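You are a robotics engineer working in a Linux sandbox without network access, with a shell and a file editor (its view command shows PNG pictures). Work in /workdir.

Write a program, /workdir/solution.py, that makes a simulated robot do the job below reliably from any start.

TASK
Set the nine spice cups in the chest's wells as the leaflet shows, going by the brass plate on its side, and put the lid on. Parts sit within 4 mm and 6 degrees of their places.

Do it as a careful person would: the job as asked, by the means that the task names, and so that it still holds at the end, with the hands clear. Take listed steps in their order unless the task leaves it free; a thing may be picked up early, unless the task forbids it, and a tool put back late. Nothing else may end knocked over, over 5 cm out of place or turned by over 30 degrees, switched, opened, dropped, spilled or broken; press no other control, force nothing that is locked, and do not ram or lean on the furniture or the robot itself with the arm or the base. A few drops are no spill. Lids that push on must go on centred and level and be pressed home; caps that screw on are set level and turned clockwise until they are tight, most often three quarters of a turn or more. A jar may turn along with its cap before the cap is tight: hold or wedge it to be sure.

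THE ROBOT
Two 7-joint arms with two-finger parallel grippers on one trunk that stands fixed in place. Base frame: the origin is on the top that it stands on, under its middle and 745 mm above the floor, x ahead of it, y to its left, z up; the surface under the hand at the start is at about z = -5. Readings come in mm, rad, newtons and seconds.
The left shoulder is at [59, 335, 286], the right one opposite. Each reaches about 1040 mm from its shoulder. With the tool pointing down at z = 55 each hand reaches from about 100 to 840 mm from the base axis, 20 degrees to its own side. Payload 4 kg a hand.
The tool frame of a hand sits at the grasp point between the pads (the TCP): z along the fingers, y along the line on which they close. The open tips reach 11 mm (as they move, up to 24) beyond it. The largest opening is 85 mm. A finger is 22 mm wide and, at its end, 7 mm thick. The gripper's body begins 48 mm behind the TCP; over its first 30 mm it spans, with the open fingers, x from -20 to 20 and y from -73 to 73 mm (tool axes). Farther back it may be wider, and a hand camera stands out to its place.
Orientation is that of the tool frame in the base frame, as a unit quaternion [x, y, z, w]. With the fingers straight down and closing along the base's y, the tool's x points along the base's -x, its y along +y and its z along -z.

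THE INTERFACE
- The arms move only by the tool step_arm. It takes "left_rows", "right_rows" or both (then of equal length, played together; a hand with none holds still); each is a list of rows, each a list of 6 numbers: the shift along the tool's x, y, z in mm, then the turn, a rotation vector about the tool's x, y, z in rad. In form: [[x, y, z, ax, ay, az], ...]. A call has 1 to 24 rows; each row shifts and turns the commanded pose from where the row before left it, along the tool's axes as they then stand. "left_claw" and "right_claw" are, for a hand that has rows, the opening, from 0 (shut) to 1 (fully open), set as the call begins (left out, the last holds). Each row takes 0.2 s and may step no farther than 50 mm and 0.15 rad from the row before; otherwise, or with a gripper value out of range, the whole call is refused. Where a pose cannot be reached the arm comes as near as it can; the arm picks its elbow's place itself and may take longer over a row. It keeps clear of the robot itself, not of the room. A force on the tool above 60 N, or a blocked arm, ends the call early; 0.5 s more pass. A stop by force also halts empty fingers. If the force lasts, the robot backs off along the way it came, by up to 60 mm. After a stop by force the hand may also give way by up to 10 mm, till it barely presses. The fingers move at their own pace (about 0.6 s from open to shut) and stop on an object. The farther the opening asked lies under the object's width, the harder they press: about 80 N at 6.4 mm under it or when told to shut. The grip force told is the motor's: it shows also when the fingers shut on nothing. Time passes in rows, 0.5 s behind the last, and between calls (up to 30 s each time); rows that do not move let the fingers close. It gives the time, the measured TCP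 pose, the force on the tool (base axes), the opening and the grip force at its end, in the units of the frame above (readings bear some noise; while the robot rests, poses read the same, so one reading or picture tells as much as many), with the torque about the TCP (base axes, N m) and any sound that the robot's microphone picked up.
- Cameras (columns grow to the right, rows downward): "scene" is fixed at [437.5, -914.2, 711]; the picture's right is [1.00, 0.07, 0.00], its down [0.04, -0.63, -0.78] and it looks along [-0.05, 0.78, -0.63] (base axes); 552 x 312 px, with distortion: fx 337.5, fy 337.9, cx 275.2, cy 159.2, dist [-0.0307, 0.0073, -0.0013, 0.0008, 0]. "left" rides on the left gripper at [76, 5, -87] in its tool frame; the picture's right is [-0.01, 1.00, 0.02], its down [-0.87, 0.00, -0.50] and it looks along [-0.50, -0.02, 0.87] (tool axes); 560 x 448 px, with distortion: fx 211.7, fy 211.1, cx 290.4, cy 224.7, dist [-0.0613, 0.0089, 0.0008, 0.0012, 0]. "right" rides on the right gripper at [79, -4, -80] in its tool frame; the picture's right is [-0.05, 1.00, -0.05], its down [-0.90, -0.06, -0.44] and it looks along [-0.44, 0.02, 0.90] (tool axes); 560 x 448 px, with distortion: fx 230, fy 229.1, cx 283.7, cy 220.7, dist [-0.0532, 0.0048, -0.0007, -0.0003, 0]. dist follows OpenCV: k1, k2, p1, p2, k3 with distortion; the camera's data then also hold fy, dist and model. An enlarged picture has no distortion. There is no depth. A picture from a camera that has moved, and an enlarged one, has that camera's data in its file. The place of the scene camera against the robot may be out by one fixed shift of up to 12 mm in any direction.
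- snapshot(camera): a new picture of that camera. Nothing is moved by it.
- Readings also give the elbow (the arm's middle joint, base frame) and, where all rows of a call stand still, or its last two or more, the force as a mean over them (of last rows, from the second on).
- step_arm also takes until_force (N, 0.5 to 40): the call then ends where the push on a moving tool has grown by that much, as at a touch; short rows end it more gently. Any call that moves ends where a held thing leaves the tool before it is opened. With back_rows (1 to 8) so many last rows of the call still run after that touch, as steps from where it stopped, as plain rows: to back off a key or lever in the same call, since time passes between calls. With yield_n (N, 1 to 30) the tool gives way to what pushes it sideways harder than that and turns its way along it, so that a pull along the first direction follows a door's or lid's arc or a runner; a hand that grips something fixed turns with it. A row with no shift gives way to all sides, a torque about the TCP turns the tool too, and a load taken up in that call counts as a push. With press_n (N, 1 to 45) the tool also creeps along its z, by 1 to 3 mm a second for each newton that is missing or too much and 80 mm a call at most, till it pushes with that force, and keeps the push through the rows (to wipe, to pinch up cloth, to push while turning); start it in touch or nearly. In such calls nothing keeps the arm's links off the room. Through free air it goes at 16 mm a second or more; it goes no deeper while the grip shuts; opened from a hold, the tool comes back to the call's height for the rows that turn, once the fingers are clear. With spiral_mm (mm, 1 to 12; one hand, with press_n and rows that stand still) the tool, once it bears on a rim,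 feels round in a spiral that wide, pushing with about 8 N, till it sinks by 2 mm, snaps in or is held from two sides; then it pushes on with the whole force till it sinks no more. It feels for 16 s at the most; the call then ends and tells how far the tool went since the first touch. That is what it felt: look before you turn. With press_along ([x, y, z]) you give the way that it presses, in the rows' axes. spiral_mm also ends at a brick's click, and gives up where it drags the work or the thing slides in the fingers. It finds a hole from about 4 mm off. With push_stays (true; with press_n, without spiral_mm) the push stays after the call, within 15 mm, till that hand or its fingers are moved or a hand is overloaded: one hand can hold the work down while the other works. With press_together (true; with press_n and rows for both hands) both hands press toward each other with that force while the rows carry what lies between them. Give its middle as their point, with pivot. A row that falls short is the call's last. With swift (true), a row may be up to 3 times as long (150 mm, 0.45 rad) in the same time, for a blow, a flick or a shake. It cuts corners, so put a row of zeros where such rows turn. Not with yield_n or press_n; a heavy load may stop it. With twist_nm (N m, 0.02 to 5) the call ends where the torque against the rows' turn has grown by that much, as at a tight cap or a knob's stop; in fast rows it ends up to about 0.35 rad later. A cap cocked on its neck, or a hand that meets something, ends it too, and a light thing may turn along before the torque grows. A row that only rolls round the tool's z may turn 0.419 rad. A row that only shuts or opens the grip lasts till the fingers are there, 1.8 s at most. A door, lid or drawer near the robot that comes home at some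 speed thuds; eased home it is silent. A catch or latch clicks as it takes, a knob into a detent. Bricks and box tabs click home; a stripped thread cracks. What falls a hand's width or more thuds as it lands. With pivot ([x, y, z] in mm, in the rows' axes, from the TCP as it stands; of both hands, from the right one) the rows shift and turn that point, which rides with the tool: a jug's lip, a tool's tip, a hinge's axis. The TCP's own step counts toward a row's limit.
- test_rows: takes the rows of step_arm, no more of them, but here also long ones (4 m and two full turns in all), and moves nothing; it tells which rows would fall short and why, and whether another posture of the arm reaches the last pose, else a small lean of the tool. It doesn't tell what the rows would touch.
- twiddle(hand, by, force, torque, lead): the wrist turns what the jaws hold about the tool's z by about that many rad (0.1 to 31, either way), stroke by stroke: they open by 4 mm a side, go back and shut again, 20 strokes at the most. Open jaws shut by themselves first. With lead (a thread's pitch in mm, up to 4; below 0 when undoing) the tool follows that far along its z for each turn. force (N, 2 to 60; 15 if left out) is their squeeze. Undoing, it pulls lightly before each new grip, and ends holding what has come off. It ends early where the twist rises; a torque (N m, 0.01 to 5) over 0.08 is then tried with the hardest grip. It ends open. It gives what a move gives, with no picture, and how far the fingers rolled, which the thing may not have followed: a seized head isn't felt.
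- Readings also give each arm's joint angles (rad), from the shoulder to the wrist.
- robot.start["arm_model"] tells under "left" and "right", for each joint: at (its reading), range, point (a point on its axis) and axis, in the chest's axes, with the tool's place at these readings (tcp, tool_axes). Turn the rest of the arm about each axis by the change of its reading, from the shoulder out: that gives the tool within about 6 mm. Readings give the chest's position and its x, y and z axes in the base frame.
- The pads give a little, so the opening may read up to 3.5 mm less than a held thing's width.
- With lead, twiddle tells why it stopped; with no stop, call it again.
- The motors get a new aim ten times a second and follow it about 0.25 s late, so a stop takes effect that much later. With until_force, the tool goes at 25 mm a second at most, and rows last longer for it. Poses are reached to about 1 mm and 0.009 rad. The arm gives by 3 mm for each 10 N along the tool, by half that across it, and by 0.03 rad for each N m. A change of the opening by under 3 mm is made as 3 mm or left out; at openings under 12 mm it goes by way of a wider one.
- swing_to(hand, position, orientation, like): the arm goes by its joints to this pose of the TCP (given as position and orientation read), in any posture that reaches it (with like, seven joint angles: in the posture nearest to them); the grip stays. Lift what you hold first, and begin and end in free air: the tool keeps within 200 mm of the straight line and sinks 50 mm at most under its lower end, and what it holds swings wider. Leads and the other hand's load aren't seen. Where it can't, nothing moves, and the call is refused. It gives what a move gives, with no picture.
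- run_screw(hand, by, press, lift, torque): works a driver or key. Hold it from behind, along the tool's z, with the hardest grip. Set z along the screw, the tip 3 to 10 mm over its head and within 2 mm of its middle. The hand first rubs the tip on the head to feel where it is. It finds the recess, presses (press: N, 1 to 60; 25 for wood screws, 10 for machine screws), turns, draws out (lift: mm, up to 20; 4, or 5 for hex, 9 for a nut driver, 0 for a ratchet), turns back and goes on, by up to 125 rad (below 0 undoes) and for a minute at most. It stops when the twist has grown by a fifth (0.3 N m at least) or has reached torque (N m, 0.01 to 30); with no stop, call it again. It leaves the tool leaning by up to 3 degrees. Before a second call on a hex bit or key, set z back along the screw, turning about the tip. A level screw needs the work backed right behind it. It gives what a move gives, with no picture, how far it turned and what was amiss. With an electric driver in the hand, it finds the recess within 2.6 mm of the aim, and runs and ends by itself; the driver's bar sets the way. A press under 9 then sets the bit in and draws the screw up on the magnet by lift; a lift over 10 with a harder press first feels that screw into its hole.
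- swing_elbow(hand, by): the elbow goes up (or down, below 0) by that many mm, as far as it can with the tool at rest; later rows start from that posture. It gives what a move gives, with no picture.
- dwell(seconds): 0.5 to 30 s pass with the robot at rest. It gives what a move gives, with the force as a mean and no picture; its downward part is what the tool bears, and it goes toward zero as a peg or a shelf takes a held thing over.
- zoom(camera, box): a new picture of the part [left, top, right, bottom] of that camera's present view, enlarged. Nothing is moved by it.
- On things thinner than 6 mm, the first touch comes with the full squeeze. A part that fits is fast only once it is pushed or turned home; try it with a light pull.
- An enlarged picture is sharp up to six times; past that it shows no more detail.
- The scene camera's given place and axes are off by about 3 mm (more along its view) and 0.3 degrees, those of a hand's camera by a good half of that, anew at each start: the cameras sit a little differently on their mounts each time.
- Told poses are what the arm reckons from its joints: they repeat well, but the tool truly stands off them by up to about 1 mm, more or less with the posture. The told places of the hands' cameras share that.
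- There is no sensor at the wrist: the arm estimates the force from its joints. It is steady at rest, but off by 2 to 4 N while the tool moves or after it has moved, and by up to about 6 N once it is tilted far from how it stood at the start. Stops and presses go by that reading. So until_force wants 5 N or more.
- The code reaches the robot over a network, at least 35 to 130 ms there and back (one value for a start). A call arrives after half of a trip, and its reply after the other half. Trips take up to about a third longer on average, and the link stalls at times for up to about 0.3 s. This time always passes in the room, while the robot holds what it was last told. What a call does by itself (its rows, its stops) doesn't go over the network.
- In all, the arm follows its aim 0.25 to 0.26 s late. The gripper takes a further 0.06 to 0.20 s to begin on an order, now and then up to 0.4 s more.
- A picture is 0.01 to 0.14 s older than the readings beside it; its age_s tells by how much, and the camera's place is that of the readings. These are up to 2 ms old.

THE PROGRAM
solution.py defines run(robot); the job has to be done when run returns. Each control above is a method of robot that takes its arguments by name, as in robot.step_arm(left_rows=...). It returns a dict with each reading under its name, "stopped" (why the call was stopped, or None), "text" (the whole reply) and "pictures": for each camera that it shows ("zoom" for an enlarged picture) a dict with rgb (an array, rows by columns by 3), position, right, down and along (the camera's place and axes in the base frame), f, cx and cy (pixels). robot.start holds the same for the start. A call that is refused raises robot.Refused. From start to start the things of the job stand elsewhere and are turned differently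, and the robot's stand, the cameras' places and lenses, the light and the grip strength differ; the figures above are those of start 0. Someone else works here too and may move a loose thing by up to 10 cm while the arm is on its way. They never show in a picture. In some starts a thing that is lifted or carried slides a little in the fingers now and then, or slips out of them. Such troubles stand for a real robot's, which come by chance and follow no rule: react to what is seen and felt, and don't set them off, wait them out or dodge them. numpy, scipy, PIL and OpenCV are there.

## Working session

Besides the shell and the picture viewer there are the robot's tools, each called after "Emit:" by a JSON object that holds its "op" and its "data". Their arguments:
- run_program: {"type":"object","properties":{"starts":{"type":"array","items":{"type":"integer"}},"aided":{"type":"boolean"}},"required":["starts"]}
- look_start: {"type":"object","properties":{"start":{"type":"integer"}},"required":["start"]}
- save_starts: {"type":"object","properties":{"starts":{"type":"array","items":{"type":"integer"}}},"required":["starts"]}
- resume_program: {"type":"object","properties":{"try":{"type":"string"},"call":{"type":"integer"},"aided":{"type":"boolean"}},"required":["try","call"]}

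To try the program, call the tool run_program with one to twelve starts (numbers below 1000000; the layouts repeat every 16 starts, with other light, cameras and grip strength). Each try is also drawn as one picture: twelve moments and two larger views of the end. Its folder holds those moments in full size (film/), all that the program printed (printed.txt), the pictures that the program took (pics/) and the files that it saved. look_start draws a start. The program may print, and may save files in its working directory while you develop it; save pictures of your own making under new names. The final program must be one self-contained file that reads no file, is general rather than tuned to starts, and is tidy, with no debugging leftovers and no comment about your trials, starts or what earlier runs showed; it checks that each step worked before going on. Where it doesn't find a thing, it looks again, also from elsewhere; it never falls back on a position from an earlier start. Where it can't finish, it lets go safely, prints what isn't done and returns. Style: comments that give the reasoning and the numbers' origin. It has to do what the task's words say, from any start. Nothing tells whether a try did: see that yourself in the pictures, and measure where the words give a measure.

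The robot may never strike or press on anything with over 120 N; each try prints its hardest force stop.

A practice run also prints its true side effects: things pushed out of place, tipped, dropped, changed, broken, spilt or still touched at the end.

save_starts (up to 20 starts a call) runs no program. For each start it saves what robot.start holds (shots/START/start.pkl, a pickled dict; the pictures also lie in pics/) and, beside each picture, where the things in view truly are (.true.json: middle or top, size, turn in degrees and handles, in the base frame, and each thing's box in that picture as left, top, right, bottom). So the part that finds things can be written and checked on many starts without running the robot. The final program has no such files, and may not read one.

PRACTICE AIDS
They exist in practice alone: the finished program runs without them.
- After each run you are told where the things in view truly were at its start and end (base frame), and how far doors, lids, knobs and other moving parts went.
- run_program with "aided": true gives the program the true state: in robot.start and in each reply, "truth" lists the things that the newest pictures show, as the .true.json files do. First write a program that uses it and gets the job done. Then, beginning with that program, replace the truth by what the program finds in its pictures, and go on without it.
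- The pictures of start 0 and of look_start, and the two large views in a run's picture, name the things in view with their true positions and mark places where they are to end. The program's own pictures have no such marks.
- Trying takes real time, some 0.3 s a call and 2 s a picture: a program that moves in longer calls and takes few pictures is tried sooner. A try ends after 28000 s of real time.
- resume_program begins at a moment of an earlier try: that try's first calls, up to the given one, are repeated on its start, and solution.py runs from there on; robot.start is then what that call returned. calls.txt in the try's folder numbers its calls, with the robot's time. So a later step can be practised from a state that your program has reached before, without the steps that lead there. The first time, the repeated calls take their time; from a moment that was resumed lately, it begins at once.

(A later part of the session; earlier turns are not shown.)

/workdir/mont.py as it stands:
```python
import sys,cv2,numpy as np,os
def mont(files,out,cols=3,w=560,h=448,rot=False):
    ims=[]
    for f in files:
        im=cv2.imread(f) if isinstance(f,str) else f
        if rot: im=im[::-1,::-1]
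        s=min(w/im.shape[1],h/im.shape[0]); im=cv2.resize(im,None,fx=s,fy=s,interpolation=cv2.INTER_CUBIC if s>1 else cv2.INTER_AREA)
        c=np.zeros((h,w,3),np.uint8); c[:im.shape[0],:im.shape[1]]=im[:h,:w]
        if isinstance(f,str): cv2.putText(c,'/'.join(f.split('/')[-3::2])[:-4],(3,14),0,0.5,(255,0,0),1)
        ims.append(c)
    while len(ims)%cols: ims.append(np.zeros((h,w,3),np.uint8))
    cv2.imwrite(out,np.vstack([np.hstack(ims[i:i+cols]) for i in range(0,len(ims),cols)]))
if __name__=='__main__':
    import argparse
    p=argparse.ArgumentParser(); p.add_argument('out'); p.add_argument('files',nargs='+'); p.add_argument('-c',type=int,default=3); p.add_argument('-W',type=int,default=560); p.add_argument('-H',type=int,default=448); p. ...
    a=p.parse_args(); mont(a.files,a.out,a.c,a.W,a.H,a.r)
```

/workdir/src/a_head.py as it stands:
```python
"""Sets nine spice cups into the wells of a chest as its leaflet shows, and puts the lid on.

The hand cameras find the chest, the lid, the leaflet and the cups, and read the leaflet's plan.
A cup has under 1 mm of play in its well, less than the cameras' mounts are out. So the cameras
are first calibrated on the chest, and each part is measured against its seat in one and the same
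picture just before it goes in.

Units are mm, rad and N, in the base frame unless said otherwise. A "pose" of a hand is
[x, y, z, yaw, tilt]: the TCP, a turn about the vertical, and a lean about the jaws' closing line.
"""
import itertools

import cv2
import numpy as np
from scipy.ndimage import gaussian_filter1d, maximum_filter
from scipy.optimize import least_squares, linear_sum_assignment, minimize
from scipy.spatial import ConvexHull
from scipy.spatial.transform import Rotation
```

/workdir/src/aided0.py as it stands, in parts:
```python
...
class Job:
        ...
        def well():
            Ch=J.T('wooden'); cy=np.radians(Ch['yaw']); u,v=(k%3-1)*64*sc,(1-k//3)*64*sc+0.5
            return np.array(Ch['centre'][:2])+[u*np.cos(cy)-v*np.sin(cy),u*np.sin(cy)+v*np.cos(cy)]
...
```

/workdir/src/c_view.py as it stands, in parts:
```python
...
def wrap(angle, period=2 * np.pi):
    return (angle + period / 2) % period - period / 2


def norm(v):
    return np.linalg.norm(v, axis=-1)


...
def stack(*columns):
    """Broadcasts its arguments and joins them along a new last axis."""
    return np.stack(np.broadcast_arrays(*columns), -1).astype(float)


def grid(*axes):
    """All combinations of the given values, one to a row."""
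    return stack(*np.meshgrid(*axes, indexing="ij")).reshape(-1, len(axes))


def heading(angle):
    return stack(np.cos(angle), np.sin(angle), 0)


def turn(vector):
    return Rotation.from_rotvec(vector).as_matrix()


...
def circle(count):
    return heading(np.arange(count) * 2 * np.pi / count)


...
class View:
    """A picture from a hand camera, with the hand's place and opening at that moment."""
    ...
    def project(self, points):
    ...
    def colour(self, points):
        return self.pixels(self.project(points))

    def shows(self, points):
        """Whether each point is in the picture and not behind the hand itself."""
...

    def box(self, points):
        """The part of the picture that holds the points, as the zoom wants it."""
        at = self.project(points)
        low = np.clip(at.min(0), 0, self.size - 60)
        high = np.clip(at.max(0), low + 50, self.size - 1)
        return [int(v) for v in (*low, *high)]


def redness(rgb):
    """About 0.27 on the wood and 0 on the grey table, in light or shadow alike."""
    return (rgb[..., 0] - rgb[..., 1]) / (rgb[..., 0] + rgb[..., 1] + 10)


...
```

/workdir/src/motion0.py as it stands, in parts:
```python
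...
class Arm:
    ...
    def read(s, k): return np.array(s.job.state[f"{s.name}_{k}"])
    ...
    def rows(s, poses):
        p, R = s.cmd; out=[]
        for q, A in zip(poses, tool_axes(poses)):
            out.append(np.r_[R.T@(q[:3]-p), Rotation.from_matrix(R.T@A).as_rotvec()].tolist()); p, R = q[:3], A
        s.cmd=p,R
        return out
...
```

View /workdir/tmp/a.png

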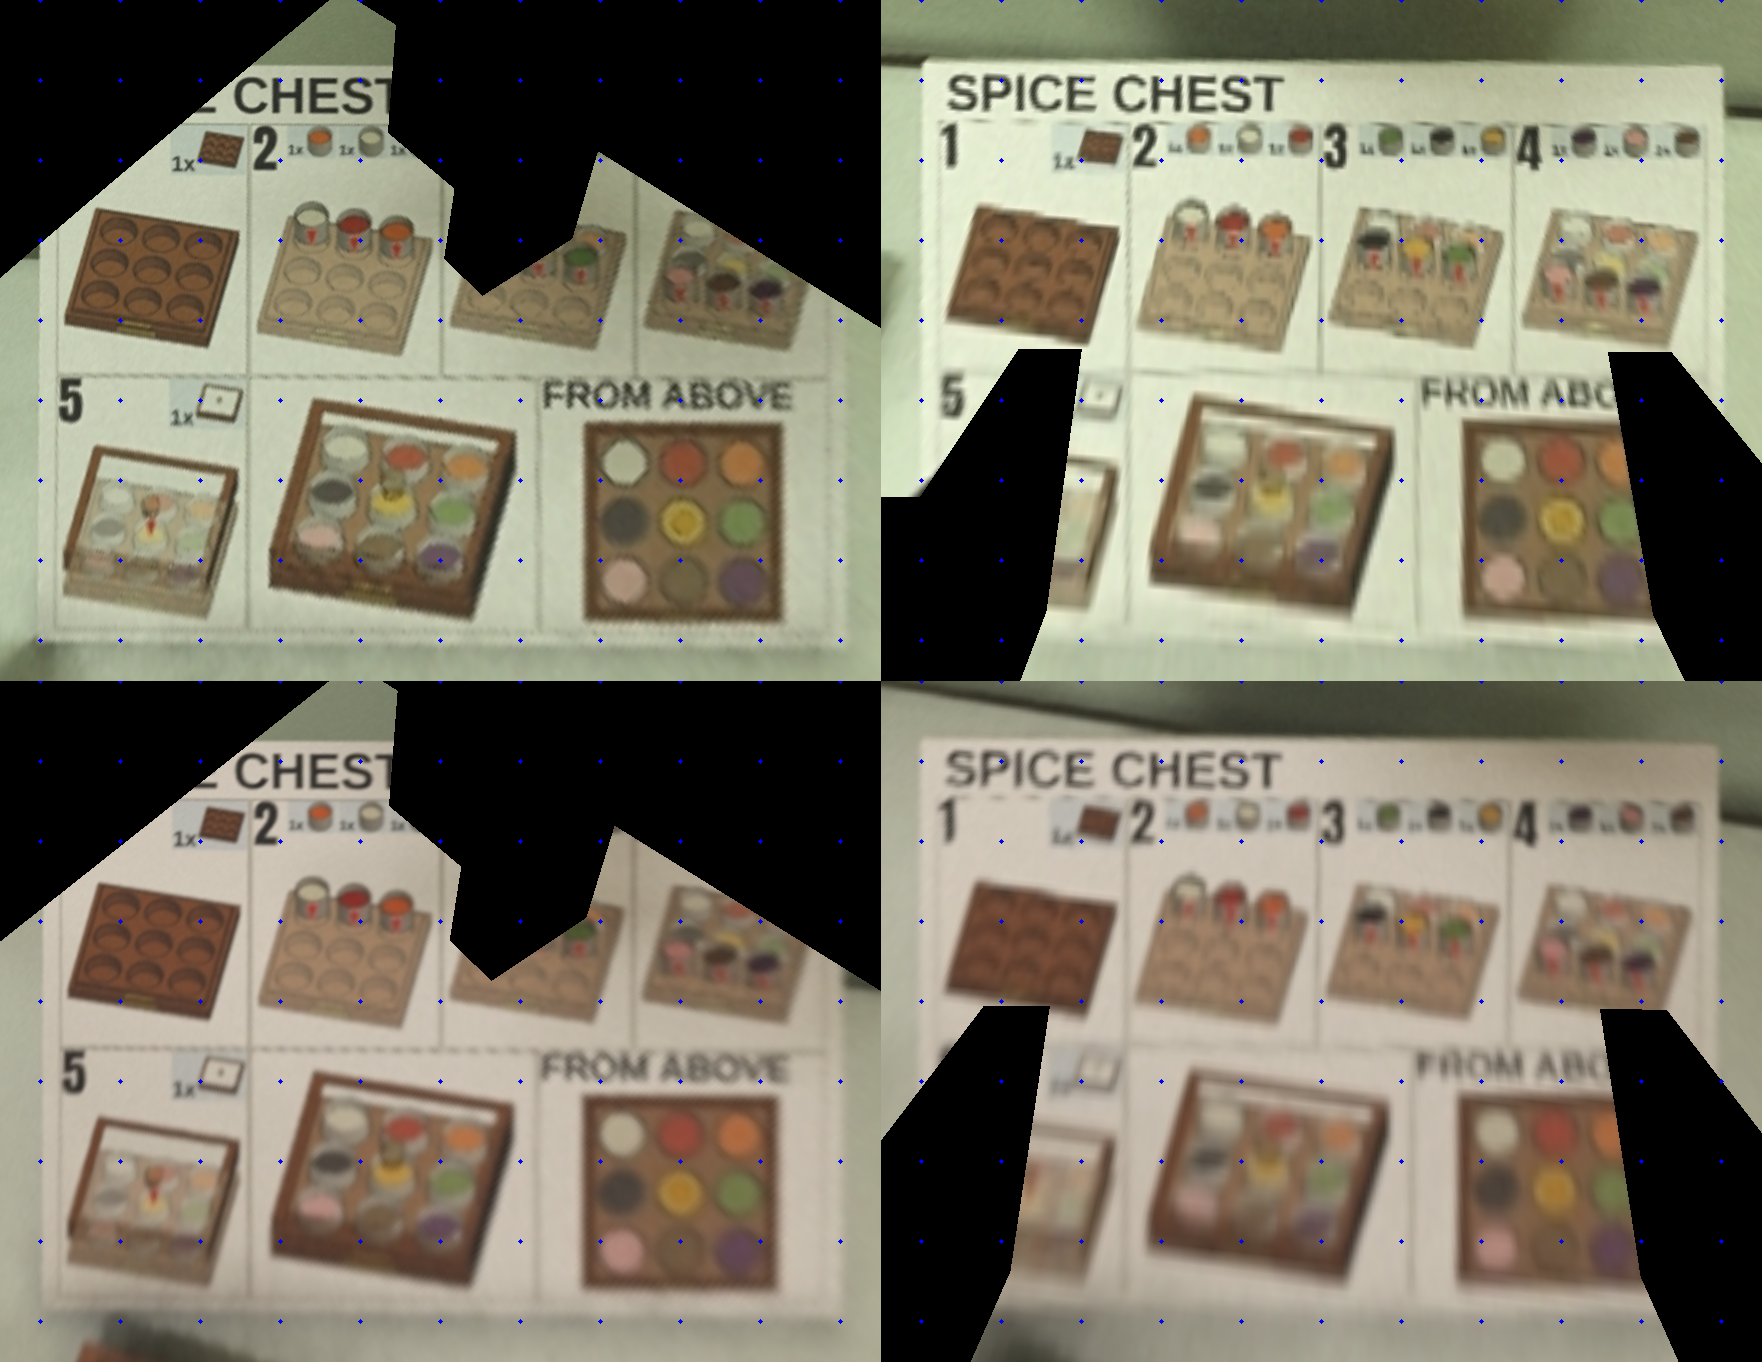

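```bash
cd /workdir && cat > src/b_const.py <<'E'
HANDS = ("left", "right")
UP = np.array([0.0, 0.0, 1.0])
MAX_GAP = 85.0
REACH = np.array([[-60.0, -860.0], [860.0, 860.0]])    # corners of the area that the hands can get to

# The set's proportions as enlarged pictures show them, given for wells 64 mm apart. Its real size
# differs by some percent, so one common scale is measured on the chest.
PITCH = 64.0
HALF_SIDE = 108.0       # of chest and lid alike
CHEST_TOP = 27.3
LEDGE = 22.0            # the step round the chest on which the lid rests
WELL_RADIUS = 25.95
WELL_FLOOR = 6.0
CUP_RADIUS = 25.0
CUP_HEIGHT = 42.0
LID_INSIDE = 94.3       # half the width of its window
LID_TOP = 37.5
KNOB_RADIUS = 13.0
KNOB_TOP = 59.0
# The wells in the leaflet's reading order, which is also the order of its steps. The leaflet draws
# the chest with the brass plate toward the reader; that side is -y here.
WELLS = np.array([[column, -row, 0] for row in (-1, 0, 1) for column in (-1, 0, 1)]) * PITCH

# The leaflet stands leaning back. Places on it are in sheet widths, from the middle of its lower edge.
SHEET_SLOPE = np.radians(60)
SHEET_HEIGHT = 0.72
PLAN = (0.304, 0.148, 0.124, 0.124, 0.5)    # the view from above: middle, half sizes, darkness
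PRINT = (PLAN, (0.284, 0.306, 0.155, 0.018, 0.3), (-0.26, 0.683, 0.21, 0.022, 0.35),    # plan and headings
         (0.085, 0.62, 0.385, 0.02, 0.25), (-0.06, 0.163, 0.135, 0.118, 0.55),          # parts lists, result
         (-0.36, 0.455, 0.092, 0.074, 0.65), (-0.12, 0.448, 0.092, 0.078, 0.3),         # the five steps
         (0.12, 0.448, 0.092, 0.078, 0.33), (0.36, 0.448, 0.092, 0.078, 0.35), (-0.36, 0.131, 0.095, 0.09, 0.28))

WHITE = 200.0           # pictures are scaled so that the table has this grey
EDGE_FLOOR = 2.5        # grey levels a pixel; weaker edges are grain
UNSEEN, ANY, WOOD, HOLE = range(4)    # kinds of edge: none, any, where wood ends, from dark to light
E
python3 - <<'E'
s=open('/workdir/src/c_view.py').read()
s=s.replace('''    def box(self, points):''','''    def balance(self, table):
        """Takes out exposure and colour cast, by the brighter half of what lies before the robot: the table."""
        points = grid(np.arange(120, 560, 15), np.arange(-560, 660, 15), [table])
        colours = self.colour(points[self.shows(points)])
        light = colours.sum(1)
        self.rgb *= WHITE / np.median(colours[light >= np.median(light)], 0)

    def box(self, points):''')
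open('/workdir/src/c_view.py','w').write(s)
E
cat > src/d_find.py <<'E'


# ---------------------------------------------------------------------------------- coarse searches

def level_map(area, z, cell):
    """A level raster of points between the area's two corners; x runs down the rows."""
    return stack(np.arange(*area[:, 0], cell)[:, None], np.arange(*area[:, 1], cell), z)


def around(place, half):
    return place[:2] + np.array([[-half], [half]])


def fuse(views, points, feature, unseen):
    """The mean of a feature over the views that show each point."""
    total, count = 1e-3 * unseen, 1e-3
    for view in views:
        shown = view.shows(points)
        total, count = total + shown * feature(view.colour(points)), count + shown
    return (total / count).astype(np.float32)


def woodiness(rgb):
    return np.clip(redness(rgb) / 0.1 - 0.7, 0, 1)


def seek_square(views, area, z, scales, hollow):
    """The best wooden square (chest) or frame (lid) with bare table round it: score up to 1, [x, y, yaw], scale."""
    cell = 4.0
    points = level_map(area, z, cell)
    wood = fuse(views, points, woodiness, 0.35)
    offsets = level_map(around(np.zeros(2), 58 * cell) + [[0], [1]], 0, cell)
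    found = []
    for yaw, scale in itertools.product(np.radians(np.arange(0, 90, 3)), scales):
        out = abs(offsets @ turn(yaw * UP)).max(-1) / scale
        # The sides of these things smear their outline in a slanting view, hence the gaps between the zones.
        if hollow:
            zones = (abs(out - 101) < 10, 1), (abs(out - 50) < 28, -1), (abs(out - 133) < 9, -1)
        else:
            zones = (out < HALF_SIDE, 1), (abs(out - 122) < 11, -1)
        kernel = sum(sign * zone / zone.sum() for zone, sign in zones)
        score = cv2.filter2D(wood, -1, kernel, borderType=cv2.BORDER_REPLICATE)
        found.append((score.max(), np.r_[points.reshape(-1, 3)[score.argmax(), :2], yaw], scale))
    return max(found, key=lambda entry: entry[0])


def seek_rings(views, area, z, radius):
    """The middles of level rings at this height, with their scores, the clearest first."""
    cell = 2.0
    points = level_map(area, z, cell)
    offsets = level_map(around(np.zeros(2), 18 * cell) + [[0], [1]], 0, cell)
    ring = np.exp(-0.5 * ((norm(offsets) - radius) / 1.3) ** 2)
    # With doubled angles an edge counts the same whichever of its sides is the brighter.
    kernel = ring / ring.sum() * np.exp(2j * np.arctan2(offsets[..., 1], offsets[..., 0]))

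    def roundness(rgb):
        along_x, along_y = np.gradient(cv2.GaussianBlur(np.log(rgb + 25), (0, 0), 0.7), axis=(0, 1))
        doubled = (along_x + 1j * along_y) ** 2
        doubled = doubled.sum(-1) / (abs(doubled).sum(-1) + 0.04 ** 2)    # steps of under 4 % count little
        return cv2.filter2D(doubled.real, -1, kernel.real) + cv2.filter2D(doubled.imag, -1, kernel.imag)

    score = fuse(views, points, roundness, 0)
    peaks = (score == maximum_filter(score, int(2.2 * radius / cell))) & (score > 0.2)
    order = np.argsort(-score[peaks])
    return points[peaks][order], score[peaks][order]


def sheet_axes(yaw):
    """The leaflet's directions as rows: to its right, up its face, and out of its face."""
    away = heading(yaw)
    right, rise = np.cross(away, UP), away * np.cos(SHEET_SLOPE) + UP * np.sin(SHEET_SLOPE)
    return np.array([right, rise, np.cross(right, rise)])


def on_sheet(sheet, places):
    """Base-frame points for places on a leaflet that stands at sheet = [x, y, z, yaw, width]."""
    return sheet[:3] + sheet[4] * places[..., :2] @ sheet_axes(sheet[3])[:2]


def print_pattern(columns):
    """A raster of places on the leaflet, and how dark its print is there."""
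    step = 1 / columns
    places = stack(np.arange(-0.5, 0.499, step), np.arange(0, SHEET_HEIGHT - step, step)[:, None]) + step / 2
    ink = sum(dark * np.clip(([wide, high] - abs(places - [u, v])) / 0.03 + 0.5, 0, 1).prod(-1)
              for u, v, wide, high, dark in PRINT)
    return places, ink.astype(np.float32)


def inkiness(rgb):
    """Dark or coloured, as print is and as paper is not, even in shadow."""
    return np.clip(1 - rgb.min(-1) / WHITE, 0, 1) + np.ptp(rgb, axis=-1) / (rgb.max(-1) + 20)


def seek_leaflet(views, table):
    """Tries leaning planes that face the robot for the leaflet's print: correlation, [x, y, z, yaw, width]."""
    cell, found = 10.0, []
    strip = stack(np.arange(-800, 800, cell), np.arange(0, 350, cell)[:, None]) + cell / 2
    patterns = {width: print_pattern(round(width / cell))[1] for width in (380, 420, 460)}    # about A3
    for yaw, distance in itertools.product(np.radians(np.arange(-48, 49, 8)), np.arange(280, 800, 20)):
        plane = np.r_[distance * heading(yaw) + table * UP, yaw, 1]
        ink = fuse(views, on_sheet(plane, strip), inkiness, 0.5)
        for width, pattern in patterns.items():
            score = cv2.matchTemplate(ink[:len(pattern)], pattern, cv2.TM_CCOEFF_NORMED)[0]
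            foot = on_sheet(plane, np.array([-800 + cell * score.argmax() + width / 2, 0]))
            found.append((score.max(), np.r_[foot, yaw, width]))
    return fit_leaflet(views, max(found, key=lambda entry: entry[0])[1])


def fit_leaflet(views, guess):
    places, pattern = print_pattern(60)
    steps = np.diag([10, 10, 0, 0.05, 15])[[0, 1, 3, 4]]

    def mismatch(step):
        ink = fuse(views, on_sheet(guess + step @ steps, places), inkiness, 0.5)
        return -cv2.matchTemplate(ink, pattern, cv2.TM_CCOEFF_NORMED).item()

    best = minimize(mismatch, np.zeros(4), method="Nelder-Mead",
                    options={"initial_simplex": np.eye(5, 4, -1), "xatol": 0.05, "fatol": 1e-3})
    return -best.fun, guess + best.x @ steps
E
cat > dev.py <<'E'
import pickle,glob,os,time,sys
exec(''.join(open(f).read() for f in sorted(glob.glob('/workdir/src/[a-z]_*.py'))))
import mont
np.set_printoptions(precision=2,suppress=True,linewidth=220)
ORDER='white red orange black yellow green pink brown purple'.split()
def key(n): return 'lid' if 'lid' in n else 'chest' if 'wooden' in n else n.split()[0]
def load(d,only=None):
    """[(call index, call name, View, truth)] of a logged run"""
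    log=pickle.load(open(d+'/log.pkl','rb')); out=[]; T={}
    for i,(n,kw,r) in enumerate(log):
        if not isinstance(r,dict): continue
        if 'clock' in r: st=r
        T={**T,**{key(t['name']):t for t in r.get('truth',[])}}
        if n in('snapshot','zoom') and kw['camera']!='scene' and (only is None or only[0]-12<=i<=only[1]):
            h=kw['camera']; v=View(list(r['pictures'].values())[0],h,np.array(st[h+'_position']),Rotation.from_quat(st[h+'_orientation']).as_matrix(),st[h+'_finger_gap'],np.zeros(6)); v.force=st[h+'_finger_force']
            if n=='snapshot': v.balance(-5); wide=v
            else:
                try: l,t,rr,b=kw['box']; v.rgb*=wide.rgb[t:b,l:rr].mean((0,1))/v.rgb.mean((0,1))
                except UnboundLocalError: continue
            out.append((i,n,v,T))
    return out
def draw(v,pts,col=(0,255,0),im=None,k=2):
    if im is None: im=cv2.resize(np.clip(v.rgb[:,:,::-1],0,255).astype(np.uint8),None,fx=k,fy=k,interpolation=cv2.INTER_CUBIC)
    for p in v.project(np.reshape(pts,(-1,3))): cv2.circle(im,tuple(int(round(((c+.5)*k-.5)*4)) for c in p),4,col,-1,cv2.LINE_AA,2)
    return im
E
cat > tmp/t.py <<'E'
from dev import *
for d in sorted(glob.glob('runs/00[45]*')):
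    D=load(d,(0,10)); V=[x[2] for x in D[:2]]; T=D[1][3]; t=time.time()
    print(d)
    for k,z,hol in (('chest',12,False),('lid',14,True)):
        s,p,sc=seek_square(V,REACH,z,(.92,1,1.08),hol); print('  ',k,round(s,2),p[:2]-T[k]['centre'][:2],round(wrap(np.degrees(p[2])-T[k]['yaw'],90)),sc,round(T[k]['size'][0]/216,2),end='')
    t1=time.time()
    s,p=seek_leaflet(V,-5); L=T['leaflet']; f=np.array(L['centre'])-heading(np.radians(L['yaw']+90))*.232*L['size'][0]
    print('   leaf',round(s,2),p[:2]-f[:2],round(np.degrees(p[3])-L['yaw']-90,1),round(p[4]-L['size'][0])); t2=time.time()
    sc=T['chest']['size'][0]/217; P,S=seek_rings(V,REACH,T['chest']['foot_top_z'][0]+42*sc,24.5*sc)
    C=np.array([T[n]['centre'] for n in ORDER]); o=[]
    for p,s in zip(P,S):
        e=norm(C[:,:2]-p[:2])
        if norm(p[:2]-T['chest']['centre'][:2])>110: o.append(f"{ORDER[e.argmin()][:3]}({e.min():.0f}):{s:.2f}" if e.min()<15 else f"X:{s:.2f}")
    print('  ',*o[:14],f'{t1-t:.1f} {t2-t1:.1f} {time.time()-t2:.1f}')
E
python3 - < tmp/t.py
```

```text
runs/004_start1
   chest 0.84 [-2.  2.] 0 1.08 1.08   lid 0.5 [-7. -2.] 3 1.08 1.08   leaf 0.67 [3.13 4.06] -0.3 2
   ora(6):0.89 gre(6):0.82 pin(4):0.80 red(5):0.57 X:0.51 X:0.49 X:0.48 X:0.43 X:0.42 X:0.42 X:0.41 X:0.40 X:0.39 X:0.39 2.3 5.9 1.2
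runs/004_start4
   chest 0.88 [-3.  4.] -2 1.08 1.06   lid 0.68 [-1. -2.] -2 1.08 1.06   leaf 0.77 [-0.84  0.12] 0.9 -3
   pur(4):0.97 red(2):0.97 bla(2):0.96 yel(4):0.93 ora(6):0.93 gre(2):0.92 bro(4):0.76 whi(3):0.75 pin(2):0.71 X:0.41 X:0.35 X:0.33 X:0.33 X:0.33 1.9 5.6 1.0
runs/005_start0
   chest 0.8 [-2. -3.] -1 0.92 0.97   lid 0.75 [ 2. -5.] 2 1 0.97   leaf 0.81 [ 0.51 -2.12] 1.3 1
   red(1):0.96 ora(1):0.94 pin(1):0.80 whi(2):0.74 gre(1):0.53 X:0.51 X:0.48 X:0.40 X:0.40 X:0.38 X:0.34 X:0.34 X:0.33 X:0.33 1.9 6.1 1.1
runs/005_start2
   chest 0.82 [5. 1.] -1 1 1.05   lid 0.11 [235. 461.] -13 0.92 1.05   leaf 0.77 [ 4.33 -0.63] 0.7 -3
   bro(4):0.97 pur(2):0.96 bla(1):0.90 yel(2):0.87 pin(4):0.80 gre(3):0.80 whi(5):0.74 red(1):0.67 ora(2):0.63 X:0.54 X:0.46 X:0.44 X:0.42 X:0.41 1.9 4.6 0.8
runs/005_start3
   chest 0.76 [ 0. -1.] 1 1 0.98   lid 0.58 [-5. -7.] 2 1 0.98   leaf 0.76 [5.31 0.19] -0.5 2
   bla(2):0.97 pur(4):0.97 red(3):0.96 ora(3):0.95 yel(2):0.95 bro(2):0.95 gre(3):0.88 whi(3):0.71 X:0.53 X:0.51 X:0.47 X:0.43 X:0.41 X:0.41 1.3 4.4 1.0
runs/005_start5
   chest 0.85 [1. 0.] 0 0.92 0.93   lid 0.69 [-3. -4.] 2 0.92 0.93   leaf 0.7 [ 5.2  -0.02] -0.4 -2
   bla(2):0.98 pur(2):0.97 bro(2):0.94 yel(1):0.88 pin(3):0.68 whi(2):0.67 ora(3):0.56 gre(2):0.50 X:0.48 red(2):0.46 X:0.46 X:0.45 X:0.45 X:0.44 1.8 5.4 1.0
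runs/005_start6
   chest 0.89 [0. 4.] -1 1 1.02   lid 0.6 [-3. -5.] -1 1 1.02   leaf 0.77 [-2.15 -0.11] 0.7 1
   pur(4):0.96 bla(4):0.95 red(4):0.91 gre(4):0.91 ora(5):0.90 yel(5):0.88 bro(4):0.88 whi(4):0.59 X:0.50 X:0.39 X:0.37 X:0.35 X:0.34 X:0.34 1.5 4.6 0.8
runs/005_start7
   chest 0.74 [1. 0.] -1 1 1.03   lid 0.62 [ 3. -1.] -1 1 1.03   leaf 0.72 [ 2.15 -0.96] 0.6 -4
   red(5):0.96 bro(3):0.96 yel(3):0.94 gre(6):0.92 bla(1):0.80 pin(5):0.79 whi(4):0.67 X:0.54 X:0.44 X:0.42 X:0.40 X:0.38 X:0.38 X:0.37 1.7 5.3 0.9
runs/005_start8
   chest 0.73 [ 3. -4.] 2 1 1.0   lid 0.17 [ 70. 577.] -11 0.92 1.0   leaf 0.79 [ 3.59 -2.36] -0.6 -1
   bla(2):0.98 bro(2):0.96 red(2):0.96 gre(4):0.94 yel(3):0.93 ora(2):0.90 pur(4):0.76 pin(3):0.74 whi(2):0.64 X:0.56 X:0.56 X:0.55 X:0.55 X:0.55 1.4 5.0 1.0
runs/005_start9
   chest 0.92 [-1.  2.] 0 1 1.0   lid 0.72 [-4.  1.] 1 1 1.0   leaf 0.76 [1.53 0.18] 1.1 0
   pur(6):0.97 bro(6):0.95 red(6):0.95 ora(5):0.95 yel(5):0.93 whi(4):0.74 bla(5):0.58 X:0.52 X:0.44 X:0.43 X:0.39 X:0.39 X:0.37 X:0.37 1.7 4.6 0.8
```

```bash
cd /workdir && cat > src/c_view.py <<'E'


class Setback(Exception):
    """A step did not work out; the caller looks again and tries anew."""


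class Slipped(Setback):
    """The held part has left the fingers."""


# ---------------------------------------------------------------------------------- geometry

def wrap(angle, period=2 * np.pi):
    return (angle + period / 2) % period - period / 2


def norm(v):
    return np.linalg.norm(v, axis=-1)


def unit(v):
    return v / np.maximum(norm(v), 1e-9)[..., None]


def stack(*columns):
    """Broadcasts its arguments and joins them along a new last axis."""
    return np.stack(np.broadcast_arrays(*columns), -1).astype(float)


def grid(*axes):
    """All combinations of the given values, one to a row."""
    return stack(*np.meshgrid(*axes, indexing="ij")).reshape(-1, len(axes))


def heading(angle):
    return stack(np.cos(angle), np.sin(angle), 0)


def bearing(v):
    return np.arctan2(v[..., 1], v[..., 0])


def turn(vector):
    return cv2.Rodrigues(np.array(vector, float))[0]


def circle(count):
    return heading(np.arange(count) * 2 * np.pi / count)


def square(half, z, count, span=0.9):
    """Points on the four sides of a level square, and the outward direction at each."""
    out = np.repeat(circle(4), count, 0)
    along = np.tile(np.linspace(-span, span, count), 4)[:, None]
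    return half * (out + along * np.cross(UP, out)) + z * UP, out


def block(low, high):
    return grid(*np.linspace(low, high, 5).T)


def drum(radius, low, high):
    return np.concatenate([radius * circle(24) + z * UP for z in (low, high)])


class Frame:
    """Where a thing is: its origin, its axes (as columns) and its scale."""

    def __init__(self, origin, axes, scale=1.0):
        self.origin, self.axes, self.scale = np.array(origin, float), axes, scale
        self.yaw = bearing(axes[:, 1]) - np.pi / 2
        self.lean = np.arccos(np.clip(axes[2, 2], -1, 1))

    @staticmethod
    def upright(place, z, yaw, scale):
        return Frame([*place[:2], z], turn(yaw * UP), scale)

    def base(self, local):
        return self.origin + self.scale * np.asarray(local) @ self.axes.T

    def local(self, points):
        return (points - self.origin) @ self.axes / self.scale

    def stepped(self, step):
        """After a shift, a turn (both in its own axes) and perhaps a growth."""
        return Frame(self.origin + self.axes @ step[:3], self.axes @ turn(step[3:6]), self.scale * (1 + sum(step[6:])))

    def carried(self, before, after):
        """After a ride with a frame that goes from `before` to `after`."""
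        return Frame(after.base(before.local(self.origin)), after.axes @ before.axes.T @ self.axes, self.scale)


def tool_axes(pose):
    """The tool's x, y and z as columns. With yaw and tilt 0 they are -x, +y and -z of the base."""
    ahead, tilt = heading(pose[..., 3]), pose[..., 4, None]
    return np.stack([-ahead * np.cos(tilt) - UP * np.sin(tilt), np.cross(UP, ahead),
                     ahead * np.sin(tilt) - UP * np.cos(tilt)], -1)


def on_tool(pose, points):
    """Where points that are given in the tool's axes come to be at each pose."""
    return pose[..., None, :3] + points @ np.swapaxes(tool_axes(pose), -1, -2)


def raised(pose, by):
    return pose + stack(0, 0, by, 0, 0)


def tip_reach(gap):
    """How far the fingertips reach beyond the TCP: they swing on an arc from 11 mm (open) to 24 mm (shut)."""
    return 24 - 13 * (gap / MAX_GAP) ** 2


# ---------------------------------------------------------------------------------- pictures

class View:
    """A picture from a hand's camera, with a mask for what the hand itself covers."""

    def __init__(self, picture, hand, tool, gap, mount):
        self.hand, self.tool = hand, tool
        self.rgb = np.array(picture["rgb"], np.float32)
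        self.size = np.array(self.rgb.shape[1::-1])
        self.focal = np.array([picture["f"], picture.get("fy", picture["f"])])
        self.centre = np.array([picture["cx"], picture["cy"]])
        self.dist = picture.get("dist", np.zeros(5))
        axes = np.column_stack([picture[key] for key in ("right", "down", "along")])
        self.told = Frame(picture["position"], Rotation.from_matrix(axes).as_matrix())
        self.remount(mount)
        self.mask = np.pad(np.ones(self.size[::-1] - 8, np.float32), 4)
        tip = tip_reach(gap)
        body = block((-22, 0, -90), (22, 78, tip - 48))
        pad = block((-12.5, gap / 2 - 1, -60), (12.5, gap / 2 + 9, tip + 2))
        knuckle = block((-16, gap / 2 - 1, -60), (16, gap / 2 + 24, tip - 20))
        self.cover([tool.base(half * [1, side, 1]) for half in (body, pad, knuckle) for side in (1, -1)])

    def remount(self, mount):
        """Corrects the told camera by a shift and a turn in its own axes."""
        self.mount, self.camera = mount, self.told.stepped(mount)

    def cover(self, bodies):
        """Masks what lies behind these convex bodies, each given by points on it."""
        self.mask = self.mask.copy()
        for body in bodies:
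            cv2.fillConvexPoly(self.mask, cv2.convexHull(np.rint(self.project(body)).astype(np.int32)), 0)
        return self

    def without(self, bodies):
        return copy.copy(self).cover(bodies)

    def project(self, points):
        seen = self.camera.local(points)
        # Beyond 68 degrees off the axis (slope 2.5) all is out of the picture and the lens model void.
        depth = np.maximum(seen[..., 2], np.hypot(seen[..., 0], seen[..., 1]) / 2.5 + 1e-6)
        x, y = seen[..., 0] / depth, seen[..., 1] / depth
        k1, k2, p1, p2, k3 = self.dist
        r2 = x * x + y * y
        gain = 1 + r2 * (k1 + r2 * (k2 + r2 * k3))
        return self.centre + self.focal * stack(x * gain + 2 * p1 * x * y + p2 * (r2 + 2 * x * x),
                                                y * gain + 2 * p2 * x * y + p1 * (r2 + 2 * y * y))

    def colour(self, points):
        return sample(self.rgb, self.project(points))

    def shows(self, points):
        return sample(self.mask, self.project(points)) > 0.99

    def brightest(self, points):
        """The typical colour of the brighter half of the points: that of table or paper, if they show."""
        shown = self.shows(points)
        colours = self.colour(points[shown] if shown.any() else points)
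        return np.median(colours[colours.sum(1) >= np.median(colours.sum(1))], 0) + 1

    def box(self, points):
        """The part of the picture that holds the points, as the zoom wants it."""
        at = self.project(points)
        half = np.clip((np.ptp(at, axis=0) / self.size).max(), 1 / 6, 0.98) * self.size / 2
        middle = np.clip((at.min(0) + at.max(0)) / 2, half, self.size - half - 1)
        return [int(v) for v in (*(middle - half), *(middle + half))]


def sample(image, at):
    """The image, interpolated at these pixel places."""
    flat = np.asarray(at, np.float32).reshape(-1, 2)
    sheet = np.resize(flat, (len(flat) // 512 + 1, 512, 2))    # cv2.remap takes under 32768 columns and rows
    values = cv2.remap(image, sheet, None, cv2.INTER_LINEAR, borderMode=cv2.BORDER_REPLICATE)
    return values.reshape(-1, *image.shape[2:])[:len(flat)].reshape(at.shape[:-1] + image.shape[2:])


def redness(rgb):
    """About 0.27 on the wood and 0 on the grey table, in light or shadow alike."""
    return (rgb[..., 0] - rgb[..., 1]) / (rgb[..., 0] + rgb[..., 1] + 10)


# ---------------------------------------------------------------------------------- measuring by outlines

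def edges(points, outward, kind, tangents=None):
    """A piece of outline, a row for each point: place, tangent (level unless given), outward direction, kind."""
    tangents = np.cross(UP, outward) if tangents is None else tangents
    return np.column_stack([*np.broadcast_arrays(points, tangents, outward), np.broadcast_to(kind, len(points))])


def wood_outline(eye, top):
    """Chest or lid against the table: the lower edge of the sides that face the eye, the upper edge of the others."""
    points, out = square(HALF_SIDE, top, 24)
    points[out @ eye > HALF_SIDE, 2] = 0
    return edges(points, out, WOOD)


def chest_outline(eye):
    ring = circle(28)
    wells = [edges(well + CHEST_TOP * UP + WELL_RADIUS * ring, ring, HOLE) for well in WELLS]
    return np.concatenate([wood_outline(eye, LEDGE), *wells])


def lid_outline(eye):
    window, out = square(LID_INSIDE, LID_TOP, 24)
    return np.concatenate([wood_outline(eye, LID_TOP), edges(window, -out, ANY)])


def cup_outline(eye):
    ring = circle(40)
    near = ring @ eye > CUP_RADIUS
    pieces = [edges(CUP_RADIUS * ring + CUP_HEIGHT * UP, ring, ANY)[near | (eye[2] > CUP_HEIGHT)],
              edges(CUP_RADIUS * ring, ring, ANY)[near | (eye[2] < 0)]]
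    if near.any():
        for side in (1, -1):
            out = heading(bearing(eye) + side * np.arccos(CUP_RADIUS / norm(eye[:2])))
            pieces.append(edges(CUP_RADIUS * out + np.linspace(0.15, 0.85, 4)[:, None] * CUP_HEIGHT * UP, out, ANY, UP))
    return np.concatenate(pieces)


def find_edges(view, frame, outline, reach):
    """Seeks the picture's edge within `reach` mm across each point of an outline.

    Gives the edges' pixel places, the normals there, and which of the points have a clear edge.
    """
    points, kinds = frame.base(outline[:, :3]), outline[:, 9]
    at = view.project(points)
    along = unit(view.project(frame.base(outline[:, :3] + outline[:, 3:6] / 2)) - at)
    normals = along[:, ::-1] * [1, -1]
    normals[((view.project(frame.base(outline[:, :3] + outline[:, 6:9])) - at) * normals).sum(1) < 0] *= -1
    span = np.clip(reach * view.focal[0] / view.camera.local(points)[:, 2], 1.5, 80)
    steps = np.arange(-np.ceil(span.max()) - 3, np.ceil(span.max()) + 3.1, 0.5)
    lines = at[:, None] + steps[:, None] * normals[:, None]
    # Five parallel lines are averaged against the grain.
    profile = np.mean([sample(view.rgb, lines + k * along[:, None]) for k in range(-2, 3)], 0)
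    slope = 2 * gaussian_filter1d(profile, 1.4, axis=1, order=1)
    strength = norm(slope)
    strength[kinds == HOLE] = slope[kinds == HOLE].sum(-1) / np.sqrt(3)
    # The wood ends where its redness falls off; this tells its outline from that of its shadow.
    fall = -2 * gaussian_filter1d(redness(profile), 2.0, axis=1, order=1)
    strength[kinds == WOOD] *= np.clip(fall[kinds == WOOD] / 0.02 - 0.3, 0, 1)
    peak = (strength[:, 1:-1] >= strength[:, :-2]) & (strength[:, 1:-1] > strength[:, 2:])
    off = steps[1:-1] / span[:, None]
    worth = np.where(peak & (abs(off) <= 1), strength[:, 1:-1] * (1 - 0.6 * off ** 2), 0)
    best, rows = worth.argmax(1) + 1, np.arange(len(at))
    before, top, after = (strength[rows, best + k] for k in (-1, 0, 1))
    between = np.clip(0.5 * (after - before) / np.maximum(2 * top - before - after, 1e-6), -1, 1)
    return at + (steps[best] + 0.5 * between)[:, None] * normals, normals, worth.max(1) > EDGE_FLOOR


def fit(views, shape, guess, spread, reaches, calibrate=False):
    """Fits a thing's outline to the edges in the views, and with `calibrate` the cameras' mounts as well.

    shape(eye) gives the outline in the thing's own frame. `spread` says how far it is expected from
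    `guess` (shift, turn, growth), and `reaches` are the shrinking search widths. Gives its frame and
    the share of its visible outline that has an edge where it should.
    """
    spread = np.r_[spread, np.tile(MOUNT_SPREAD, 2) * calibrate]
    freedom = np.diag(spread)[spread > 0]

    def settle(step):
        change = step @ freedom
        for view in views if calibrate else ():
            view.remount(change[7:].reshape(2, 6)[HANDS.index(view.hand)])
        return guess.stepped(change[:7])

    def misses(step):
        frame = settle(step)
        return np.concatenate([((view.project(frame.base(points)) - found) * gauge).sum(1)
                               for view, points, found, gauge in matches])

    def costs(step):
        miss, soft = misses(step), max(0.6, reach / 4)    # wrong edges miss by more than `soft` and count little
        return np.r_[np.sign(miss) * soft * np.sqrt(np.log1p((miss / soft) ** 2)), step]

    step = np.zeros(len(freedom))
    for reach in reaches:
        frame, matches, sought = settle(step), [], 0
        for view in views:
            outline = shape(frame.local(view.camera.origin))
            outline = outline[view.shows(frame.base(outline[:, :3]))]
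            if len(outline):
                found, normals, clear = find_edges(view, frame, outline, reach)
                # Misses count in pixels, but the models themselves are only good to about 0.4 mm.
                pixels = np.maximum(0.4 * view.focal[0] / view.camera.local(frame.base(outline[:, :3]))[:, 2:], 1)
                matches.append((view, outline[clear, :3], found[clear], (normals / pixels)[clear]))
                sought += len(outline)
        if sum(len(match[1]) for match in matches) < 12:
            return guess, 0.0
        step = least_squares(costs, step, method="lm", xtol=1e-4, ftol=1e-5).x
    return settle(step), (abs(misses(step)) < 1.3).sum() / sought
E
sed -i 's/^import itertools/import copy\nimport itertools/' src/a_head.py
sed -i 's/^UNSEEN, ANY, WOOD, HOLE.*/ANY, WOOD, HOLE = range(3)    # kinds of edge: any, where the wood ends, from dark to light\nMOUNT_SPREAD = np.repeat([2.5, 0.004], 3)    # how far a hand camera is off its told place and axes/' src/b_const.py
python3 - <<'E'
s=open('/workdir/src/d_find.py').read()
s=s.replace('''        shown = view.shows(points)
        total, count = total + shown * feature(view.colour(points)), count + shown''','''        at = view.project(points)
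        shown = sample(view.mask, at)
        total, count = total + shown * feature(sample(view.rgb, at)), count + shown''')
s=s.replace('''def seek_square(views, area, z, scales, hollow):
    """The best wooden square (chest) or frame (lid) with bare table round it: score up to 1, [x, y, yaw], scale."""
    cell = 4.0
    points = level_map(area, z, cell)''','''def seek_square(views, area, table, scales, hollow):
    """The best wooden square (chest) or hollow square (lid) with bare table round it, and its score (up to 1)."""
    cell = 4.0
    points = level_map(area, table + LID_TOP / 2, cell)''')
s=s.replace('''        found.append((score.max(), np.r_[points.reshape(-1, 3)[score.argmax(), :2], yaw], scale))
    return max(found, key=lambda entry: entry[0])''','''        found.append((Frame.upright(points.reshape(-1, 3)[score.argmax()], table, yaw, scale), score.max()))
    return best_of(found)''')
s=s.replace('''def woodiness(''','''def best_of(found):
    return max(found, key=lambda entry: entry[1])


def woodiness(''')
s=s[:s.index('def sheet_axes')]+'''def sheet_frame(foot, yaw, width):
    """A leaflet whose reader faces `yaw`: x to its right, y up its face, z out of it."""
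    right, rise = np.cross(heading(yaw), UP), heading(yaw) * np.cos(SHEET_SLOPE) + UP * np.sin(SHEET_SLOPE)
    return Frame(foot, np.column_stack([right, rise, np.cross(right, rise)]), width)


def print_pattern(columns):
    """A raster of places on the leaflet, and how dark its print is there."""
    step = 1 / columns
    places = level_map(np.array([[-0.5 + step / 2, step / 2], [0.5, SHEET_HEIGHT - step / 2]]), 0, step)
    ink = sum(dark * np.clip(([wide, high] - abs(places[..., :2] - [u, v])) / 0.03 + 0.5, 0, 1).prod(-1)
              for u, v, wide, high, dark in PRINT)
    return places, ink.astype(np.float32)


def inkiness(rgb):
    """Dark or coloured, as print is and as paper is not, even in shadow."""
    channels = np.moveaxis(rgb, -1, 0).copy()
    low, high = channels.min(0), channels.max(0)
    return np.clip(1 - low / WHITE, 0, 1) + (high - low) / (high + 20)


def seek_leaflet(views, table):
    """Tries leaning planes that face the robot for the leaflet's print; gives its frame and the correlation."""
    cell, found = 10.0, []
    strip = level_map(np.array([[-800, 0], [800, 350]]) + cell / 2, 0, cell)
    patterns = {width: print_pattern(round(width / cell))[1] for width in (380, 420, 460)}    # about A3
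    for yaw, distance in itertools.product(np.radians(np.arange(-48, 49, 8)), np.arange(280, 800, 20)):
        plane = sheet_frame(distance * heading(yaw) + table * UP, yaw, 1)
        ink = fuse(views, plane.base(strip), inkiness, 0.5)
        for width, pattern in patterns.items():
            score = cv2.matchTemplate(ink[:, :pattern.shape[1]], pattern, cv2.TM_CCOEFF_NORMED)
            foot = plane.base([-800 + cell * score.argmax() + width / 2, 0, 0])
            found.append((sheet_frame(foot, yaw, width), score.max()))
    return fit_leaflet(views, best_of(found)[0], table)


def fit_leaflet(views, guess, table):
    places, pattern = print_pattern(60)

    def sheet(step):
        foot = [*guess.origin[:2] + 10 * step[:2], table]
        return sheet_frame(foot, bearing(guess.axes[:, 1]) + 0.05 * step[2], guess.scale + 15 * step[3])

    def mismatch(step):
        ink = fuse(views, sheet(step).base(places), inkiness, 0.5)
        return -cv2.matchTemplate(ink, pattern, cv2.TM_CCOEFF_NORMED).item()

    best = minimize(mismatch, np.zeros(4), method="Nelder-Mead",
                    options={"initial_simplex": np.eye(5, 4, -1), "xatol": 0.05, "fatol": 1e-3})
    return sheet(best.x), -best.fun
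'''
open('/workdir/src/d_find.py','w').write(s)
s=open('/workdir/dev.py').read()
s=s.replace("np.array(st[h+'_position']),Rotation.from_quat(st[h+'_orientation']).as_matrix(),","Frame(st[h+'_position'],Rotation.from_quat(st[h+'_orientation']).as_matrix()),")
s=s.replace("v.balance(-5)","v.rgb*=WHITE/v.brightest(grid(np.arange(120,560,15),np.arange(-560,660,15),[-5]))")
open('/workdir/dev.py','w').write(s)
E
cat > tmp/t.py <<'E'
from dev import *
import json
# cups relative to the line of the leaflet's top edge
for s in range(16):
    T={}
    for f in glob.glob(f'shots/{s}/**/*.true.json',recursive=True):
        j=json.load(open(f)); j=j if isinstance(j,list) else j.get('things',j)
        for t in j: T[key(t['name'])]=t
    if 'leaflet' not in T: print(s,'no leaflet'); continue
    L=T['leaflet']; d=heading(np.radians(L['yaw']+90)); top=np.array(L['centre'])+d*(.36-.232)*L['size'][0]; e=np.cross(d,UP)
    o=sorted((round((top-T[n]['centre'])@d),round((T[n]['centre']-top)@e)) for n in ORDER if n in T)
    print(s,o[:3],'lid',[(round((top-T[n]['centre'])@d),round((T[n]['centre']-top)@e)) for n in('lid','chest') if n in T])
ims=[]
for d,idx in (('runs/005_start9',(10,50)),('runs/005_start3',(10,50)),('runs/005_start6',(10,50))):
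    for i,n,v,T in load(d,idx):
        if n=='zoom': ims.append(np.clip(v.rgb[:,:,::-1],0,255).astype(np.uint8))
    ims=ims[:len(ims)//4*4]
mont.mont(ims,'tmp/a.png',4,500,400)
E
python3 - < tmp/t.py
```

```text
0 [(129, -450), (162, -294), (251, -209)] lid [(412, 278), (426, -9)]
1 [(209, -369), (210, -180), (214, -277)] lid [(391, 369), (368, 25)]
2 [(184, -338), (240, -165), (266, -522)] lid [(556, 275), (350, 15)]
3 [(181, -430), (223, -210), (285, -272)] lid [(465, 292), (404, 1)]
4 [(79, -340), (193, -333), (203, -213)] lid [(466, 221), (306, -25)]
5 [(130, -404), (161, -514), (184, -292)] lid [(358, 260), (297, -65)]
6 [(151, -324), (247, -318), (291, -466)] lid [(407, 256), (305, -40)]
7 [(114, -363), (144, -484), (191, -302)] lid [(350, 202), (291, -84)]
8 [(117, -282), (233, -247), (252, -173)] lid [(349, 344), (361, 31)]
9 [(224, -87), (308, -113), (339, -337)] lid [(372, 381), (327, 84)]
10 [(120, -320), (246, -237), (271, -490)] lid [(370, 238), (339, -69)]
11 [(47, -500), (194, -275), (204, -450)] lid [(325, 254), (314, -65)]
12 [(127, -292), (239, -264), (332, -299)] lid [(322, 218), (365, -84)]
13 [(222, -225), (271, -84), (319, -157)] lid [(389, 426), (312, 101)]
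14 [(282, -222), (290, -349), (334, -415)] lid [(384, 300), (317, -4)]
15 [(121, -271), (303, -309), (309, -423)] lid [(482, 332), (415, 67)]
```

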